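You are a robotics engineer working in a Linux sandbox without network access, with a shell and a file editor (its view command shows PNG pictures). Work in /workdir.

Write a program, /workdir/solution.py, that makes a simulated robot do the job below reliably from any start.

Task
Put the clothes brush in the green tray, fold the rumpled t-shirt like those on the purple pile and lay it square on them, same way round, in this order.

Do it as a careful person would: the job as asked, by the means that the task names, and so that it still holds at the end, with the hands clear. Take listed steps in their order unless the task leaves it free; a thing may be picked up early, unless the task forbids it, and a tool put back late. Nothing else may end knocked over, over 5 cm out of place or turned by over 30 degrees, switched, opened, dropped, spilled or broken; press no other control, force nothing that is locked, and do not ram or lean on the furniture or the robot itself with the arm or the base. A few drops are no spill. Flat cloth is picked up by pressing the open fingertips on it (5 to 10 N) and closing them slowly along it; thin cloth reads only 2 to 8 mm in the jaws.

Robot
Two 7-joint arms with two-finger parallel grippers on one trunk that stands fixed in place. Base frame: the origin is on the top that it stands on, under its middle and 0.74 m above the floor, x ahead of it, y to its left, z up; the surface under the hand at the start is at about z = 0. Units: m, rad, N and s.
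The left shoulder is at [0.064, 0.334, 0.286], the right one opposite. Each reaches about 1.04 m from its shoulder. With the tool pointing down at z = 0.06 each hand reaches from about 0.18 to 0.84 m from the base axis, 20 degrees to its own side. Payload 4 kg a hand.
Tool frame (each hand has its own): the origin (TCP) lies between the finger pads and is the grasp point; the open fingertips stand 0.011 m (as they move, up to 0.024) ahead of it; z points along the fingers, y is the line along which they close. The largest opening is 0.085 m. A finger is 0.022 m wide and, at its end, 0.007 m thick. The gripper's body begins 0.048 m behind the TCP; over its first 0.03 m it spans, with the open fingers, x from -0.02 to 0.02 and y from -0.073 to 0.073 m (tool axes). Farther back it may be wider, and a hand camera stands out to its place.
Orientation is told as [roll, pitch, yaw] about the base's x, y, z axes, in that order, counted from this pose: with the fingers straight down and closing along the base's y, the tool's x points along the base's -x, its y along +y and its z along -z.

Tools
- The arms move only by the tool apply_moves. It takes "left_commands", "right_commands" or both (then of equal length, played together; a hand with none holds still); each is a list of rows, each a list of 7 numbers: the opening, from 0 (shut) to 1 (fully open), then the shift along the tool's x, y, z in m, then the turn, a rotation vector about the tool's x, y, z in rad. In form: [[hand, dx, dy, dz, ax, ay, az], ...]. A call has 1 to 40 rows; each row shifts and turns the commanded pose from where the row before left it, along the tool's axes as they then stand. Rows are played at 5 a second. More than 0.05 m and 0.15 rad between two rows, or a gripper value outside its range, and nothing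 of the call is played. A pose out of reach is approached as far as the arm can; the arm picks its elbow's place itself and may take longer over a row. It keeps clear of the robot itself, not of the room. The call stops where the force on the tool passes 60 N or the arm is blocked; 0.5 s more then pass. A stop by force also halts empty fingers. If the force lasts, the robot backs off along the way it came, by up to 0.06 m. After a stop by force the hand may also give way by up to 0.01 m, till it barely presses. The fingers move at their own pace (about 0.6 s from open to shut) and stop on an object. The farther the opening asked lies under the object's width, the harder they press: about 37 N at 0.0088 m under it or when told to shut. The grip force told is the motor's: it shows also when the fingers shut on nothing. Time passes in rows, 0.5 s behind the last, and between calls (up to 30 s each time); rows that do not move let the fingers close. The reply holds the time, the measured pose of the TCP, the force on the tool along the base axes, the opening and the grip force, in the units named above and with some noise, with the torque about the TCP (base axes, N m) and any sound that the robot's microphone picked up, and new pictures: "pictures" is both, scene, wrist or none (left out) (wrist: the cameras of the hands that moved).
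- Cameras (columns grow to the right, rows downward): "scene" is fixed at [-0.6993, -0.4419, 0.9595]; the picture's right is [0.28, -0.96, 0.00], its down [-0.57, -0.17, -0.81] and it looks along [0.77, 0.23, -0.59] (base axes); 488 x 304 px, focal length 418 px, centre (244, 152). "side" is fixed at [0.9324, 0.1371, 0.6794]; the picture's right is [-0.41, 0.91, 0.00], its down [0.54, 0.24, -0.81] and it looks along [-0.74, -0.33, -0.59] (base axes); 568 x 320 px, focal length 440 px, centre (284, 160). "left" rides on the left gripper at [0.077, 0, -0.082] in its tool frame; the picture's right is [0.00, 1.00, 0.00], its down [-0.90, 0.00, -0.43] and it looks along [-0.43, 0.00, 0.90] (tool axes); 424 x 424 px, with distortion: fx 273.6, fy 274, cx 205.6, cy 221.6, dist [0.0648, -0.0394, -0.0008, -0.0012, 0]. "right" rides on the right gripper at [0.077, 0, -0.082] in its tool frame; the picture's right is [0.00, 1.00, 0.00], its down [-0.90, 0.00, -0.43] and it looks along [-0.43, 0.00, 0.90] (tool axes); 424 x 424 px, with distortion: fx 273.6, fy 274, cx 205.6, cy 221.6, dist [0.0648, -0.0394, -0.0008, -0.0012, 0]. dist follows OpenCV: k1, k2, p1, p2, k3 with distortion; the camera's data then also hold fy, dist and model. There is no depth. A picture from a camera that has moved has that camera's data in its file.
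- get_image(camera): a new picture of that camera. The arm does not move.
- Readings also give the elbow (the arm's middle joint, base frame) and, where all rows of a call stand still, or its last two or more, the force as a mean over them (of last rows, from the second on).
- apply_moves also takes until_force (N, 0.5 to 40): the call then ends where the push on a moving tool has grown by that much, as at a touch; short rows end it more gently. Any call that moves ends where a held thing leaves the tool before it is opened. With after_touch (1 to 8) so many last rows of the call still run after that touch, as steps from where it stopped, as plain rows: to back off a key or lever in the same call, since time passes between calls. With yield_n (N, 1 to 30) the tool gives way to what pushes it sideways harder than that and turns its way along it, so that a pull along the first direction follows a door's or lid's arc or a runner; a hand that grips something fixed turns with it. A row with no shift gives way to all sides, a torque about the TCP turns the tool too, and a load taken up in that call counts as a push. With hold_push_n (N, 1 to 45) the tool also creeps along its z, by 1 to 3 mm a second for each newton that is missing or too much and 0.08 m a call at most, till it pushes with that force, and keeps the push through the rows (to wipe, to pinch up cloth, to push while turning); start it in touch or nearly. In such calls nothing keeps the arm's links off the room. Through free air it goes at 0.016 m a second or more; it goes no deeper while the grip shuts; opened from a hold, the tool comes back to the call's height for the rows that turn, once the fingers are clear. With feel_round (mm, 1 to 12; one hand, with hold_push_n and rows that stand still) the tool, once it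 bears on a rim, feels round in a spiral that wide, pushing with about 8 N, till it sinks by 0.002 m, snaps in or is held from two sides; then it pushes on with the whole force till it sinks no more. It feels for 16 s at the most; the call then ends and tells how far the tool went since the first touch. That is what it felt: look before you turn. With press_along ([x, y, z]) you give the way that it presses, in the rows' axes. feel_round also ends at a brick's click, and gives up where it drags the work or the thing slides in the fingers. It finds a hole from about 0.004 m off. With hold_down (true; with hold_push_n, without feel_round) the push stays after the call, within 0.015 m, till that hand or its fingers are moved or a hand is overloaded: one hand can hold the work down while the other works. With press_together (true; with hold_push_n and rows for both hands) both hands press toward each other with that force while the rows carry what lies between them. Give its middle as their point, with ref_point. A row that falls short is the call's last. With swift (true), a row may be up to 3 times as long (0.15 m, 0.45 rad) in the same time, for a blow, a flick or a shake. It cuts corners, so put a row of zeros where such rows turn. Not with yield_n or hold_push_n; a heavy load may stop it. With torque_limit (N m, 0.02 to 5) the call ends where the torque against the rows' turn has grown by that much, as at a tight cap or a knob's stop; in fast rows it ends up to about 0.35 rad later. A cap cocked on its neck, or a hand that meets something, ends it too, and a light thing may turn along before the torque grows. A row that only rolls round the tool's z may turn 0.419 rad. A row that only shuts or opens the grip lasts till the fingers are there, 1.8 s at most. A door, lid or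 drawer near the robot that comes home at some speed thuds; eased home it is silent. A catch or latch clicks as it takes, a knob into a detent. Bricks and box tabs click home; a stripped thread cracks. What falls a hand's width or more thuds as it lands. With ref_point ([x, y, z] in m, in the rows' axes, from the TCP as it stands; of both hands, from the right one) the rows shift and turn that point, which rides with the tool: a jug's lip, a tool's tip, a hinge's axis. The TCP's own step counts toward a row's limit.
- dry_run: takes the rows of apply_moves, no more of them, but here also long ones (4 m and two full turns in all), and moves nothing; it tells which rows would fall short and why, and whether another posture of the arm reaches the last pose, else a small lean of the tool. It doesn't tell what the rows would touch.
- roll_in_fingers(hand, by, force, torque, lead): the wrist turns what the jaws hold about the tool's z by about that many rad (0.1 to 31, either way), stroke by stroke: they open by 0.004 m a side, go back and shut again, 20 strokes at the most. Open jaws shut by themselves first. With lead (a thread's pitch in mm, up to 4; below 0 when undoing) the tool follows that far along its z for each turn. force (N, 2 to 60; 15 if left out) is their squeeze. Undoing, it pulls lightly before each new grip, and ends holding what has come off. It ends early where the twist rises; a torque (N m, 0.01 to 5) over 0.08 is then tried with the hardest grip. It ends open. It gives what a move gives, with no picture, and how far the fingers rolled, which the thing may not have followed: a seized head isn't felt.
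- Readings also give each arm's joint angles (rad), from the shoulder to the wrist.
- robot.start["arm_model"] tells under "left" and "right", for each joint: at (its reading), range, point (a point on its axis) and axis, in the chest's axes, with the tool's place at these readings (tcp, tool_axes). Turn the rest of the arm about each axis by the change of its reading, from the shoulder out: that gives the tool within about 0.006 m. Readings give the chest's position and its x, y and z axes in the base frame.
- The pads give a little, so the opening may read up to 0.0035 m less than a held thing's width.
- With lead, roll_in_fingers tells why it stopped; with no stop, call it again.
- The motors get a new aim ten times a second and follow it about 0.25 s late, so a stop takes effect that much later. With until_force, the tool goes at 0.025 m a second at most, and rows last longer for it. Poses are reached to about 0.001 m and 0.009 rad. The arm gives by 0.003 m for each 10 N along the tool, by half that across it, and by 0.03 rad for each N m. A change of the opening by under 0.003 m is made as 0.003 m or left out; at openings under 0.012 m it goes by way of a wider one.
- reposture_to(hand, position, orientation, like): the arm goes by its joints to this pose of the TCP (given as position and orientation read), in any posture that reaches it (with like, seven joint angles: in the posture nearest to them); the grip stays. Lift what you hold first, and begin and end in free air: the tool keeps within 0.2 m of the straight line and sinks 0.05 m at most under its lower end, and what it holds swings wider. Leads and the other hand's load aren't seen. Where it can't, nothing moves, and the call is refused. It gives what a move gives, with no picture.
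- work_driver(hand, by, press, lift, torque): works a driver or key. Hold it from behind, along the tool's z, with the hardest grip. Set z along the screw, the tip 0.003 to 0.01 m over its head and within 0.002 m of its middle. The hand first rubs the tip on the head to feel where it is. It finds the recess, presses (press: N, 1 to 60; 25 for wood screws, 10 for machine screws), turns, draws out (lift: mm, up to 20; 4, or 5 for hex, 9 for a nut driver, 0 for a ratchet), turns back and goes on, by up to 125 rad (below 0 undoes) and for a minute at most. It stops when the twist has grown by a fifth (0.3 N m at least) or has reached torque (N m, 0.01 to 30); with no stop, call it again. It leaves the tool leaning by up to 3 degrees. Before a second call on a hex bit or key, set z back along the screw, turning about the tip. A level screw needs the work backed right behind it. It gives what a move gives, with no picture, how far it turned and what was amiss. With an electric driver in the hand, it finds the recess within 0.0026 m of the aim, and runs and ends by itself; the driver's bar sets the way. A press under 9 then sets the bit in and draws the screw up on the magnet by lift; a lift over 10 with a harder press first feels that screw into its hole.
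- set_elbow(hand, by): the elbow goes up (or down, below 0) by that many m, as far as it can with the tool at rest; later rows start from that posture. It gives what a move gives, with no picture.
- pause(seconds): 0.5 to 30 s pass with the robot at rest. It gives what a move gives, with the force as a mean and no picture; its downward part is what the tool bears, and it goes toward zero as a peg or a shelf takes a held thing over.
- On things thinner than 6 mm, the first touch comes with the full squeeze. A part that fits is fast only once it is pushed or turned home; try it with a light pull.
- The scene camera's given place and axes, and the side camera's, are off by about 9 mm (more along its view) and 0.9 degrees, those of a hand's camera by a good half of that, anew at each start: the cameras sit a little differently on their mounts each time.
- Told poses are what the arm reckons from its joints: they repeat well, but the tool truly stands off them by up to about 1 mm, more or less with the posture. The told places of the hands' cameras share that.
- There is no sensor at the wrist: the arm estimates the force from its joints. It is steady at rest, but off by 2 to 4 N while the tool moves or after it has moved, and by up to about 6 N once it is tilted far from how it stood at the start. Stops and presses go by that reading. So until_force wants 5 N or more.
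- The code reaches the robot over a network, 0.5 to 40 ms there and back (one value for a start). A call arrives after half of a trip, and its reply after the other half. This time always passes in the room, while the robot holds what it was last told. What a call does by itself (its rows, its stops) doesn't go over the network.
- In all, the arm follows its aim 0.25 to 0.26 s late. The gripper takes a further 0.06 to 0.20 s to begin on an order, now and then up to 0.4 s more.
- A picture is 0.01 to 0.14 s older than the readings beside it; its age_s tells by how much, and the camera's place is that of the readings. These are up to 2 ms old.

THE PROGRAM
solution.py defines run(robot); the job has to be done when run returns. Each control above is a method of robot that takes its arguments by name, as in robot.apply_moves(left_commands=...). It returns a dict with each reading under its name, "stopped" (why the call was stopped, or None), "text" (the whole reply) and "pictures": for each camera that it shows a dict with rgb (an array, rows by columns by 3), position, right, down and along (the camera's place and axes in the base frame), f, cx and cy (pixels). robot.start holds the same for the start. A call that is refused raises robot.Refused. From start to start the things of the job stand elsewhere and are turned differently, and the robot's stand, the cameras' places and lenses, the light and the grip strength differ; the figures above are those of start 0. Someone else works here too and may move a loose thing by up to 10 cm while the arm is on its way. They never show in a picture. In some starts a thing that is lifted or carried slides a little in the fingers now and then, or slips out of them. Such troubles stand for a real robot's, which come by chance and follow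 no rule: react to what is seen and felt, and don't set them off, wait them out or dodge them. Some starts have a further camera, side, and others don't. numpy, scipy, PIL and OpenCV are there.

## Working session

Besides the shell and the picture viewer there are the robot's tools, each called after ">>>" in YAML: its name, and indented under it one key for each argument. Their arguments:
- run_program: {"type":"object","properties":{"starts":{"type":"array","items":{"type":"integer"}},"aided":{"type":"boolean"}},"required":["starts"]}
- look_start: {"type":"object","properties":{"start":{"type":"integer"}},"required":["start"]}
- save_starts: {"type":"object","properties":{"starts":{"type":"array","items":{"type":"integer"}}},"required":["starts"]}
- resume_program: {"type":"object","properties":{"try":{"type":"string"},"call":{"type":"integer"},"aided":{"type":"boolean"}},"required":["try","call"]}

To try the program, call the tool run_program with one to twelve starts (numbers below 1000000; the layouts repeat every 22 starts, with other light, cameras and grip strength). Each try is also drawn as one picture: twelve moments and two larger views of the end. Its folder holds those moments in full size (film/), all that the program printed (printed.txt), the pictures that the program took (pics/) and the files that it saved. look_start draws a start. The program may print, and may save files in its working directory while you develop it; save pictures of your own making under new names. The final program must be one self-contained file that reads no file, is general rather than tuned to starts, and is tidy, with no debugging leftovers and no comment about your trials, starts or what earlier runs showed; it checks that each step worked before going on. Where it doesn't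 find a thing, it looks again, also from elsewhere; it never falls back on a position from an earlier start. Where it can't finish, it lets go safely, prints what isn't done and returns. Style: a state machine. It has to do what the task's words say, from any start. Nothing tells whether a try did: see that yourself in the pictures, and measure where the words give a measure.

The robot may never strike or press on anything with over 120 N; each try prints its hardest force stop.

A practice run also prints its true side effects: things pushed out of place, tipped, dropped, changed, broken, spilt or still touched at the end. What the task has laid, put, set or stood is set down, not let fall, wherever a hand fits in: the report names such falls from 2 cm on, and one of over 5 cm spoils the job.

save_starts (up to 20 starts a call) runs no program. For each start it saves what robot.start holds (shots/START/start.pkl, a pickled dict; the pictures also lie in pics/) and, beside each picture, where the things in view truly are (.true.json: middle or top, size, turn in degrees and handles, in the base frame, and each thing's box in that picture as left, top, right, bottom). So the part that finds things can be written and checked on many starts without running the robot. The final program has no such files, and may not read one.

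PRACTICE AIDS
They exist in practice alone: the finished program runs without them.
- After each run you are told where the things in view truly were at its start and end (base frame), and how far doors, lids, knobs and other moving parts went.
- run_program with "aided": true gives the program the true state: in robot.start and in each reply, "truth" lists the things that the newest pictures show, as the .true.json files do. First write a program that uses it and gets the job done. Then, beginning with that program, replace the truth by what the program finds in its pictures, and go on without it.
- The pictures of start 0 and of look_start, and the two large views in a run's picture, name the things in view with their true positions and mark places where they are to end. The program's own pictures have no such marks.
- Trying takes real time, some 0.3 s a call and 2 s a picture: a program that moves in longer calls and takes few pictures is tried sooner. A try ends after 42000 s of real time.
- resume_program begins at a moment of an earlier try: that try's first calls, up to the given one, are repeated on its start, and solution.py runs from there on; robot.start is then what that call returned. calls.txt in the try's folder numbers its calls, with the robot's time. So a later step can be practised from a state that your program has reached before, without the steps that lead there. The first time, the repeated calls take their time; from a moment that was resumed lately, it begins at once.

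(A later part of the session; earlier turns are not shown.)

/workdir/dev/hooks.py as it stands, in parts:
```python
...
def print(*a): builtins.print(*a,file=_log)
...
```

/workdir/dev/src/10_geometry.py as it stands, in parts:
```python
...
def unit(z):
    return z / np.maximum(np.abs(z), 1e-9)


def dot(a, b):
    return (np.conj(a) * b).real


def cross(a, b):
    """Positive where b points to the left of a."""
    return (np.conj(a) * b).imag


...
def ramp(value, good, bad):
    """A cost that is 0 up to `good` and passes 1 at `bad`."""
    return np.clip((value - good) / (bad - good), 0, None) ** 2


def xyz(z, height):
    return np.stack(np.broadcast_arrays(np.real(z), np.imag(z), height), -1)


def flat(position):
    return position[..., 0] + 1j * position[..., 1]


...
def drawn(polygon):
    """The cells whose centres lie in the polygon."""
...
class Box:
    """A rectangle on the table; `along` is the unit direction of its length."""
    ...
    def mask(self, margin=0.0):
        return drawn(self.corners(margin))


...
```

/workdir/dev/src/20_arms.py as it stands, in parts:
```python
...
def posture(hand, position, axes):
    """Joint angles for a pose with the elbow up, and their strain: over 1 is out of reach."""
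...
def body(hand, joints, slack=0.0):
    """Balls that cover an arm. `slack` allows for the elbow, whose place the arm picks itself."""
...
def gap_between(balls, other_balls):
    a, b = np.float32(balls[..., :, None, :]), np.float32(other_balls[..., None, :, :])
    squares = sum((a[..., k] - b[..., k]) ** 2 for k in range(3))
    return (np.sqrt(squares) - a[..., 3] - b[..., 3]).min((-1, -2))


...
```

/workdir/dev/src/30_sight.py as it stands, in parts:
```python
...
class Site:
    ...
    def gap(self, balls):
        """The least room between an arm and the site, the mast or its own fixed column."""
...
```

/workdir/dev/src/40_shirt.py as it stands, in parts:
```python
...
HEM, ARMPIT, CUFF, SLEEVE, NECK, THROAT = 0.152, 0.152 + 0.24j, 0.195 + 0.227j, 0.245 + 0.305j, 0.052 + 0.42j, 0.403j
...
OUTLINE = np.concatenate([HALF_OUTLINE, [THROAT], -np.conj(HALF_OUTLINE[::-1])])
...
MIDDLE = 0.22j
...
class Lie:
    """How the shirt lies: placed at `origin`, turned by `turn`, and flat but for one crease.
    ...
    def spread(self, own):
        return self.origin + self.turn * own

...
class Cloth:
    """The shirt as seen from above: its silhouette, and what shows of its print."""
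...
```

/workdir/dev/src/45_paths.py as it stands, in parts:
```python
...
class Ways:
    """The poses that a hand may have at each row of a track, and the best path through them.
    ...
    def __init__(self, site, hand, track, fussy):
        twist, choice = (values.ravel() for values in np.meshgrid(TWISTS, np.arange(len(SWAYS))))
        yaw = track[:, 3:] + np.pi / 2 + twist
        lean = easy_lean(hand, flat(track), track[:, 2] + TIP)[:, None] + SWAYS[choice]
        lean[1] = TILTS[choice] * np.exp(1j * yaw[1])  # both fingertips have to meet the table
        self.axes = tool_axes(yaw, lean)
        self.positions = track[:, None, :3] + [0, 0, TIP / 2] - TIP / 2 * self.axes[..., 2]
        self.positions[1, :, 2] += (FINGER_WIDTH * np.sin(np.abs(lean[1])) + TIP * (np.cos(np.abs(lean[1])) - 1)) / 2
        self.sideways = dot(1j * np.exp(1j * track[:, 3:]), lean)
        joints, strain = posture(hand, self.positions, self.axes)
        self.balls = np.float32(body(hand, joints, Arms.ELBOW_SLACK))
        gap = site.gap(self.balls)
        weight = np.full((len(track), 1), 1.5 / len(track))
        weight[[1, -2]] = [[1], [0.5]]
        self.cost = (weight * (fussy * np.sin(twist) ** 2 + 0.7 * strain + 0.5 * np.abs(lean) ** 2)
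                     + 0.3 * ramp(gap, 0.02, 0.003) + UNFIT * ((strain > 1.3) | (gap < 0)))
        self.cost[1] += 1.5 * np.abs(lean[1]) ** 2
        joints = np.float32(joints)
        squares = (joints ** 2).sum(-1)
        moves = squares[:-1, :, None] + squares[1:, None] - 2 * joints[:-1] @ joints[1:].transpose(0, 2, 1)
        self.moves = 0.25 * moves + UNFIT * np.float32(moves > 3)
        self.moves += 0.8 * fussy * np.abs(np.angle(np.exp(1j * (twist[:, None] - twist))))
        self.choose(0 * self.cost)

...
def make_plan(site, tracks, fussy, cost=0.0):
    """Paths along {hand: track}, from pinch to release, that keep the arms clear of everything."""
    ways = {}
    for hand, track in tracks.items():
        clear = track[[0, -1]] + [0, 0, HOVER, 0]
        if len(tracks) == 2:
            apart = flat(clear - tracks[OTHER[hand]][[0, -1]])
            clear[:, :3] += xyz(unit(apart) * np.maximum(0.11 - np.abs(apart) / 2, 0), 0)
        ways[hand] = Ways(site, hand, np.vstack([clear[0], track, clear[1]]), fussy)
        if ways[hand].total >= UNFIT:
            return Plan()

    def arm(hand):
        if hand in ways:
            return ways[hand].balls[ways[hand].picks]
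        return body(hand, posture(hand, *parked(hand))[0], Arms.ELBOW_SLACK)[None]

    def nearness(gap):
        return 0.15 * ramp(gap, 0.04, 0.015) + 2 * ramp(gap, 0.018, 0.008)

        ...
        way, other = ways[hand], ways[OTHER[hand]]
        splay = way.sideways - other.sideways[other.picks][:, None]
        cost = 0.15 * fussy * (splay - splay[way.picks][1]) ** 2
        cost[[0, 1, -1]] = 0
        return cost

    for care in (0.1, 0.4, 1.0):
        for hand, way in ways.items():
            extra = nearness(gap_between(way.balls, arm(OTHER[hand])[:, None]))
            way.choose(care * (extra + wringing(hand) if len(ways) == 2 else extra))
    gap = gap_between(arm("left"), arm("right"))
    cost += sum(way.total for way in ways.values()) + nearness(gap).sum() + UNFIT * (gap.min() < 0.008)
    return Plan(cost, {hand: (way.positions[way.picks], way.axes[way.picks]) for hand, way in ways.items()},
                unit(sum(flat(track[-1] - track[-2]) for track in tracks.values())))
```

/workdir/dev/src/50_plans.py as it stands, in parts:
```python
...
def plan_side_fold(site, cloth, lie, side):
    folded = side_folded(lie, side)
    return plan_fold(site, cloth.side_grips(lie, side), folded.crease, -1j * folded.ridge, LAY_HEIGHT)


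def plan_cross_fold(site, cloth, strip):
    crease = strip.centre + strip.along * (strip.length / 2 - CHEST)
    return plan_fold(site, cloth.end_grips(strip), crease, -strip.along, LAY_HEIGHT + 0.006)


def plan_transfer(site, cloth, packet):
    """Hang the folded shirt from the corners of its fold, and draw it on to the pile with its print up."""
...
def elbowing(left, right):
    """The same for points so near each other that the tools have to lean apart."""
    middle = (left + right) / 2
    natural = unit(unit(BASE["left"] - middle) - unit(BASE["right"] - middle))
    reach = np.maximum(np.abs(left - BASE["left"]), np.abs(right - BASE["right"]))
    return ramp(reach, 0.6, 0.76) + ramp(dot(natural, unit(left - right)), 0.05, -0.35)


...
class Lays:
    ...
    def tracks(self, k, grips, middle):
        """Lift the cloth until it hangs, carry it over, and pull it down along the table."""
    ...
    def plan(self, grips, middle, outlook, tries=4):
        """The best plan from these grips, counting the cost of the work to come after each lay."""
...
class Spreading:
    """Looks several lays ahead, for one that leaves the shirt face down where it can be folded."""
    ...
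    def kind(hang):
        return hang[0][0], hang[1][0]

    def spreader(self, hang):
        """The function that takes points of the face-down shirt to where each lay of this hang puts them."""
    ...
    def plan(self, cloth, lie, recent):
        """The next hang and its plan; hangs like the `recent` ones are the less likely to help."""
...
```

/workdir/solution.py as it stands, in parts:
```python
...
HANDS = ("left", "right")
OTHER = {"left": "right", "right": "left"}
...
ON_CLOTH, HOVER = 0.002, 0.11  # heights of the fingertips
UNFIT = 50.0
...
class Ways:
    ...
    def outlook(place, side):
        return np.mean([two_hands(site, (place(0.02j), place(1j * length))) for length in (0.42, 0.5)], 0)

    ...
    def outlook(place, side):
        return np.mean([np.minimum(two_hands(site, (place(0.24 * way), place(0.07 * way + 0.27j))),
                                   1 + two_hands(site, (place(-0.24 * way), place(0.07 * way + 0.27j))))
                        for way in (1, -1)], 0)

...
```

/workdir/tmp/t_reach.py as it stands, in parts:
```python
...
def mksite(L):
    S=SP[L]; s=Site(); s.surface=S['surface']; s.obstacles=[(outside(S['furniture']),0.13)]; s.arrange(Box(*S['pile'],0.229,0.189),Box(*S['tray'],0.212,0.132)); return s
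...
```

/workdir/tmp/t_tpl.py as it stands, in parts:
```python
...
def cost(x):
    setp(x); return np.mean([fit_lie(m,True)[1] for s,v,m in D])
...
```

```bash
cd /workdir && cat > tmp/t_strat2.py <<'E'
__name__='x'
exec(open('/workdir/tmp/t_reach.py').read())
def desc(plan,closing=None):
    if plan.cost>=UNFIT: return '--'
    s='%.1f'%plan.cost
    if plan.cost>3:
        for h,(p,a) in plan.paths.items():
            tw=np.degrees(np.angle((flat(a[1][:,1])/closing)**2)/2); s+=' %s(tw%.0f l%.1f/%.1f)'%(h[0],tw,np.arccos(-a[1][2,2]),np.arccos(-a[1:-1,2,2]).max())
    return s
def parts(site,lie):
    cloth=Cloth(drawn(lie.spread(OUTLINE))); length, up = NECK.imag, 1j * lie.turn
    strip = Box(lie.spread(0.5j * length), up, length, 2 * CREASE[0].real + 0.008)
    packet = Box(lie.spread(1j * (length - CHEST / 2)), up, CHEST, 2 * CREASE.real.mean() + 0.008)
    return 'F %s | F %s | H %s | T %s'%(*(desc(plan_side_fold(site, cloth, lie, side),lie.turn) for side in (1, -1)),desc(plan_cross_fold(site, Cloth(strip.mask()), strip),up),desc(plan_transfer(site, Cloth(packet.mask()), packet),up))
if sys.argv[1:]:
 for L in map(int,sys.argv[1:]):
    site=mksite(L); S=Spreading(site,[]); o=[]
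    for hang in HANGS:
        lays=S.lays[S.kind(hang)]; c=lays.cost+S.outlook[hang]; k=c.argmin(); m,a,u=S.spreader(hang)(MIDDLE+np.array([0,.01,.01j]))[:,k]
        if cross(a-m,u-m)>0 and HANGS[hang]<1: turn=unit(a-m); o.append((c[k],Lie(m-turn*MIDDLE,turn)))
    for c,lie in sorted(o,key=lambda e:e[0])[:2]: print(L,'%.1f'%c,np.round(lie.spread(MIDDLE),2),'up %.0f'%np.degrees(np.angle(1j*lie.turn)),parts(site,lie),flush=True)
E
(python3 tmp/t_strat2.py 1 2 4 6 7 10 > tmp/s1.txt 2>&1 &  python3 tmp/t_strat2.py 11 15 19 20 21 > tmp/s2.txt 2>&1; wait); cat tmp/s1.txt tmp/s2.txt
```

```text
1 6.2 (0.38+0.28j) up 143 F 6.2 r(tw35 l0.6/0.6) l(tw-1 l0.1/0.4) | F 0.6 | H 1.3 | T 2.1
1 9.4 (0.4+0.28j) up 145 F 6.6 r(tw35 l0.7/0.7) l(tw-1 l0.1/0.4) | F 1.1 | H 1.0 | T 2.0
2 8.3 (0.51-0.19j) up 44 F 6.5 l(tw35 l0.7/0.7) r(tw-1 l0.1/0.4) | F 2.5 | H 1.1 | T 1.7
2 9.2 (0.51-0.2j) up 45 F 6.8 l(tw35 l0.7/0.7) r(tw-1 l0.1/0.4) | F 0.9 | H 1.4 | T 2.4
4 4.3 (0.38+0.2j) up 134 F 2.3 | F 0.4 | H 2.6 | T --
4 4.4 (0.4+0.19j) up 55 F 0.2 | F 0.5 | H 1.3 | T 4.1 l(tw-18 l0.1/0.6) r(tw-0 l0.4/1.1)
6 12.2 (0.52-0.2j) up 45 F 7.3 l(tw35 l0.7/0.7) r(tw-1 l0.1/0.2) | F 2.6 | H 1.7 | T 1.9
6 12.8 (0.49-0.19j) up 44 F 6.4 l(tw35 l0.6/0.6) r(tw-1 l0.1/0.4) | F 3.3 r(tw19 l0.2/0.3) l(tw1 l0.2/0.2) | H 1.5 | T 1.7
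7 7.9 (0.51-0.22j) up 44 F 9.8 l(tw53 l0.7/0.7) r(tw-1 l0.1/0.2) | F 0.5 | H 1.5 | T 2.0
7 8.3 (0.48-0.2j) up 36 F 6.3 l(tw35 l0.6/0.6) r(tw-1 l0.1/0.2) | F 5.7 r(tw-35 l0.2/0.4) l(tw1 l0.0/0.1) | H 1.0 | T 2.7
10 4.6 (0.35-0.2j) up -134 F 0.4 | F 0.5 | H 1.4 | T --
10 5.0 (0.36-0.2j) up -127 F 0.5 | F 0.2 | H 1.3 | T --
11 9.2 (0.5-0.26j) up 36 F 10.0 l(tw53 l0.7/0.7) r(tw-1 l0.0/0.0) | F 9.2 r(tw-53 l0.3/0.4) l(tw1 l0.0/0.3) | H 1.0 | T 1.8
11 9.5 (0.52-0.24j) up 44 F 10.5 l(tw53 l0.7/0.7) r(tw-1 l0.0/0.0) | F 0.7 | H 0.9 | T 2.0
15 4.1 (0.36+0.16j) up 125 F 0.2 | F 0.4 | H 2.4 | T --
15 4.2 (0.41+0.19j) up 64 F 0.2 | F 0.9 | H 0.9 | T 6.1 l(tw-36 l0.1/0.7) r(tw-0 l0.4/1.1)
19 8.4 (0.37+0.33j) up 143 F 9.6 r(tw53 l0.6/0.6) l(tw-1 l0.1/0.3) | F 7.6 l(tw1 l0.2/0.7) r(tw-35 l0.1/0.6) | H 1.2 | T 1.7
19 9.6 (0.41+0.29j) up 127 F 6.0 r(tw-37 l0.4/0.4) l(tw-1 l0.1/0.3) | F 3.8 l(tw1 l0.1/0.2) r(tw-17 l0.2/0.6) | H 2.1 | T 1.6
20 3.6 (0.38-0.13j) up -118 F 0.4 | F 0.4 | H 1.5 | T 5.9 l(tw18 l0.3/0.8) r(tw0 l0.2/0.2)
20 4.0 (0.36-0.15j) up -125 F 0.4 | F 0.2 | H 1.4 | T 6.0 l(tw18 l0.2/0.8) r(tw-0 l0.2/0.2)
21 6.9 (0.38+0.21j) up 64 F 0.2 | F 1.1 | H 0.8 | T 4.7 l(tw18 l0.1/0.7) r(tw-0 l0.7/1.0)
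21 7.0 (0.32+0.18j) up 134 F 5.6 r(tw-1 l0.1/0.2) l(tw-37 l0.4/0.4) | F 0.4 | H 2.8 | T --
```

```bash
cd /workdir && cat > tmp/t_T.py <<'E'
import sys; args=sys.argv[1:]; sys.argv=sys.argv[:1]
exec(open('/workdir/tmp/t_strat2.py').read())
_mp=make_plan
def make_plan(site,tracks,fussy,cost=0.0):
    p=_mp(site,tracks,fussy,cost); t=tracks['left']; line=np.degrees(np.angle(flat(tracks['left']-tracks['right'])))
    print('  line %.0f -> %.0f turn %.0f cost %.1f'%(line[0],line[-1],np.degrees(t[-1,3]-t[0,3]),p.cost))
    if abs(line[-1]-90)<125 or 1:
      for h in HANDS:
        w=Ways(site,h,np.vstack([tracks[h][0]+[0,0,HOVER,0],tracks[h],tracks[h][-1]+[0,0,HOVER,0]]),fussy)
        print('    ',h[0],'%.1f'%w.total,'rowmin',' '.join('%.1f'%v for v in w.cost.min(1)) if w.total>5 else '')
      if p.paths:
        B={h:body(h,posture(h,*p.paths[h])[0],0.04) for h in HANDS}; print('     gap',np.round(1e3*gap_between(B['left'],B['right'])).astype(int),'twist',{h[0]:np.round(np.degrees(np.angle(flat(p.paths[h][1][1:-1,:,1])*np.exp(-1j*tracks[h][:,3]))))[[0,4,10,-1]] for h in HANDS})
    return p
for L,mid,up in((10,.35-.2j,-134),(15,.36+.16j,125),(20,.38-.13j,-118),(15,.41+.19j,64)):
    site=mksite(L); up=np.exp(1j*np.radians(up)); lie=Lie(mid-up/1j*MIDDLE,up/1j); print(L,'pile',np.round(site.pile.centre,2),'%.0f'%np.degrees(np.angle(site.pile.along)))
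    packet = Box(lie.spread(1j * (.42 - CHEST / 2)), up, CHEST, 2 * CREASE.real.mean() + 0.008); plan_transfer(site,Cloth(packet.mask()),packet)
E
python3 tmp/t_T.py
```

```text
10 pile (0.18-0.54j) 14
  line -44 -> -76 turn -32 cost 119.5
     l 0.8 rowmin 
     r 0.7 rowmin 
     gap [50 16 43 50 41 49 41 40 22 10  7 -8 -5 -1  4  5  9 11 11 13] twist {'l': array([-144., -135.,  152.,  143.]), 'r': array([-162., -163., -139., -158.])}
  line 136 -> 104 turn -32 cost 72.9
     l 0.3 rowmin 
     r 0.4 rowmin 
     gap [110  62  56  51  61  66  66  69  67  61  54  62  56  56  66  54  38  33  16 -10] twist {'l': array([-36., -39., -32., -42.]), 'r': array([ 180.,  180., -180.,  180.])}
15 pile (0.69+0.39j) 128
  line -145 -> 38 turn -177 cost 110.4
     l 1.1 rowmin 
     r 1.3 rowmin 
     gap [ 43  -9 -11  21  27  13  17  34  21  24  16  26  28  21  18  28  24  26  28  71] twist {'l': array([-54., -89.,  -1.,  -1.]), 'r': array([ 162., -180., -162., -175.])}
  line 35 -> -142 turn 183 cost 50.0
     l 0.6 rowmin 
     r 157.2 rowmin 0.0 0.0 0.0 0.0 0.0 0.0 0.0 0.0 0.0 0.0 0.1 50.2 50.2 50.1 0.1 0.1 0.1 0.1 0.7 0.1
20 pile (0.22-0.49j) 4
  line -28 -> -86 turn -58 cost 50.0
     l 0.6 rowmin 
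     r 0.7 rowmin 
  line 152 -> 94 turn -58 cost 5.9
     l 0.3 rowmin 
     r 0.3 rowmin 
     gap [121  32  49  45  45  34  40  33  45  39  33  45  34  43  37  43  37  33  20  13] twist {'l': array([-162., -163., -162., -171.]), 'r': array([-180.,  180.,  180., -180.])}
15 pile (0.69+0.39j) 128
  line 154 -> 38 turn -116 cost 6.2
     l 0.7 rowmin 
     r 0.7 rowmin 
     gap [ 84  18  36  38  42  43  36  28  35  46  54  54  51  42  47  35  52  51  51 106] twist {'l': array([144., 160., 162., 160.]), 'r': array([ 180.,  178., -165., -175.])}
  line -26 -> -142 turn 244 cost 50.0
     l 2.5 rowmin 
     r 158.2 rowmin 0.0 0.0 0.0 0.0 0.0 0.0 0.0 0.0 0.0 0.0 0.1 50.2 50.2 50.1 0.1 0.1 0.1 0.1 0.7 0.1
```

```bash
cd /workdir && python3 - <<'E'
p='dev/src/45_paths.py'; s=open(p).read()
s=s.replace('''        self.sideways = dot(''','''        self.positions[[0, -1]] -= xyz(HOVER * lean[[0, -1]], 0)  # the tool comes and goes along its fingers
        self.sideways = dot(''')
s=s.replace('''        clear = track[[0, -1]] + [0, 0, HOVER, 0]
        if len(tracks) == 2:
            apart = flat(clear - tracks[OTHER[hand]][[0, -1]])
            clear[:, :3] += xyz(unit(apart) * np.maximum(0.11 - np.abs(apart) / 2, 0), 0)
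''','''        clear = track[[0, -1]] + [0, 0, HOVER, 0]
''')
s=s.replace('''            extra = nearness(gap_between(way.balls, arm(OTHER[hand])[:, None]))
''','''            gap = gap_between(way.balls, arm(OTHER[hand])[:, None])
            extra = nearness(gap)
            extra[[0, -1]] += 0.3 * ramp(gap[[0, -1]], 0.09, 0.03)
''')
open(p,'w').write(s)
p='dev/src/50_plans.py'; s=open(p).read()
s=s.replace("ramp(dot(natural, unit(left - right)), 0.05, -0.35)","ramp(dot(natural, unit(left - right)), 0.25, -0.15)")
open(p,'w').write(s)
E
(python3 tmp/t_strat2.py 0 1 4 5 8 9 10 > tmp/s1.txt 2>&1 &  python3 tmp/t_strat2.py 14 15 16 17 18 20 21 > tmp/s2.txt 2>&1; wait); cat tmp/s1.txt tmp/s2.txt
```

```text
0 2.8 (0.38-0.19j) up -134 F 0.3 | F 1.0 | H 1.2 | T 2.2
0 3.1 (0.37-0.13j) up -145 F 0.2 | F 0.4 | H 1.2 | T 3.0 l(tw-18 l0.2/0.9) r(tw-0 l0.1/0.2)
1 6.2 (0.38+0.28j) up 143 F 6.3 r(tw35 l0.7/0.7) l(tw-1 l0.1/0.4) | F 0.6 | H 1.1 | T 2.2
1 9.4 (0.4+0.28j) up 145 F 6.6 r(tw35 l0.7/0.7) l(tw-1 l0.1/0.4) | F 1.1 | H 1.0 | T 2.1
4 4.5 (0.4+0.19j) up 55 F 0.2 | F 0.5 | H 1.3 | T 4.3 l(tw-18 l0.1/0.6) r(tw-0 l0.4/1.1)
4 4.5 (0.38+0.2j) up 134 F 2.3 | F 0.4 | H 2.7 | T --
5 6.5 (0.44+0.13j) up -46 F 0.5 | F 6.1 r(tw-35 l0.3/0.5) l(tw1 l0.1/0.2) | H 1.7 | T 1.7
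5 6.7 (0.43+0.13j) up -45 F 0.5 | F 3.0 r(tw-17 l0.4/0.5) l(tw1 l0.1/0.2) | H 1.6 | T 1.8
8 6.5 (0.39+0.11j) up -37 F 0.6 | F 1.2 | H 1.2 | T 1.8
8 6.7 (0.34+0.17j) up 145 F 3.0 | F 0.3 | H 1.6 | T --
9 6.7 (0.38+0.14j) up 64 F 0.2 | F 1.8 | H 1.3 | T 6.2 l(tw-36 l0.1/0.7) r(tw-0 l0.4/0.7)
9 7.1 (0.36+0.14j) up 54 F 0.2 | F 1.1 | H 1.7 | T 3.5 l(tw-0 l0.0/0.7) r(tw-0 l0.4/1.0)
10 4.7 (0.35-0.2j) up -134 F 0.4 | F 0.6 | H 1.3 | T 3.4 l(tw-0 l0.2/1.0) r(tw-0 l0.2/0.2)
10 5.1 (0.36-0.18j) up -136 F 0.3 | F 0.6 | H 1.4 | T 3.3 l(tw-0 l0.2/0.7) r(tw-0 l0.2/0.2)
14 5.3 (0.39+0.09j) up -37 F 0.6 | F 1.5 | H 1.2 | T 1.9
14 6.5 (0.4+0.11j) up -36 F 0.6 | F 1.6 | H 1.2 | T 1.8
15 4.4 (0.41+0.19j) up 64 F 0.2 | F 0.9 | H 0.9 | T 6.2 l(tw-36 l0.1/0.7) r(tw-0 l0.3/1.0)
15 4.7 (0.38+0.14j) up 63 F 0.2 | F 1.7 | H 1.3 | T 6.4 l(tw-36 l0.1/0.7) r(tw-0 l0.4/1.0)
16 2.6 (0.39-0.14j) up -125 F 0.3 | F 0.2 | H 1.3 | T 2.1
16 2.8 (0.39-0.14j) up -127 F 0.3 | F 0.2 | H 1.3 | T 2.2
17 5.3 (0.39+0.11j) up -37 F 0.6 | F 1.5 | H 1.2 | T 1.4
17 6.4 (0.38+0.14j) up 64 F 0.2 | F 1.8 | H 1.3 | T 6.2 l(tw-36 l0.1/0.7) r(tw-0 l0.4/0.6)
18 2.5 (0.4-0.09j) up -118 F 0.3 | F 0.2 | H 1.4 | T 2.2
18 3.2 (0.41-0.12j) up -125 F 0.2 | F 0.2 | H 1.4 | T 2.3
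20 3.8 (0.38-0.12j) up -118 F 0.4 | F 0.4 | H 1.5 | T 2.7
20 4.0 (0.36-0.15j) up -125 F 0.4 | F 0.2 | H 1.5 | T 2.8
21 7.0 (0.38+0.21j) up 64 F 0.2 | F 1.1 | H 0.9 | T 4.9 l(tw18 l0.1/0.7) r(tw-0 l0.7/1.0)
21 7.1 (0.34+0.19j) up 63 F 0.2 | F 1.7 | H 1.2 | T 4.7 l(tw18 l0.2/0.2) r(tw-0 l0.4/1.1)
```

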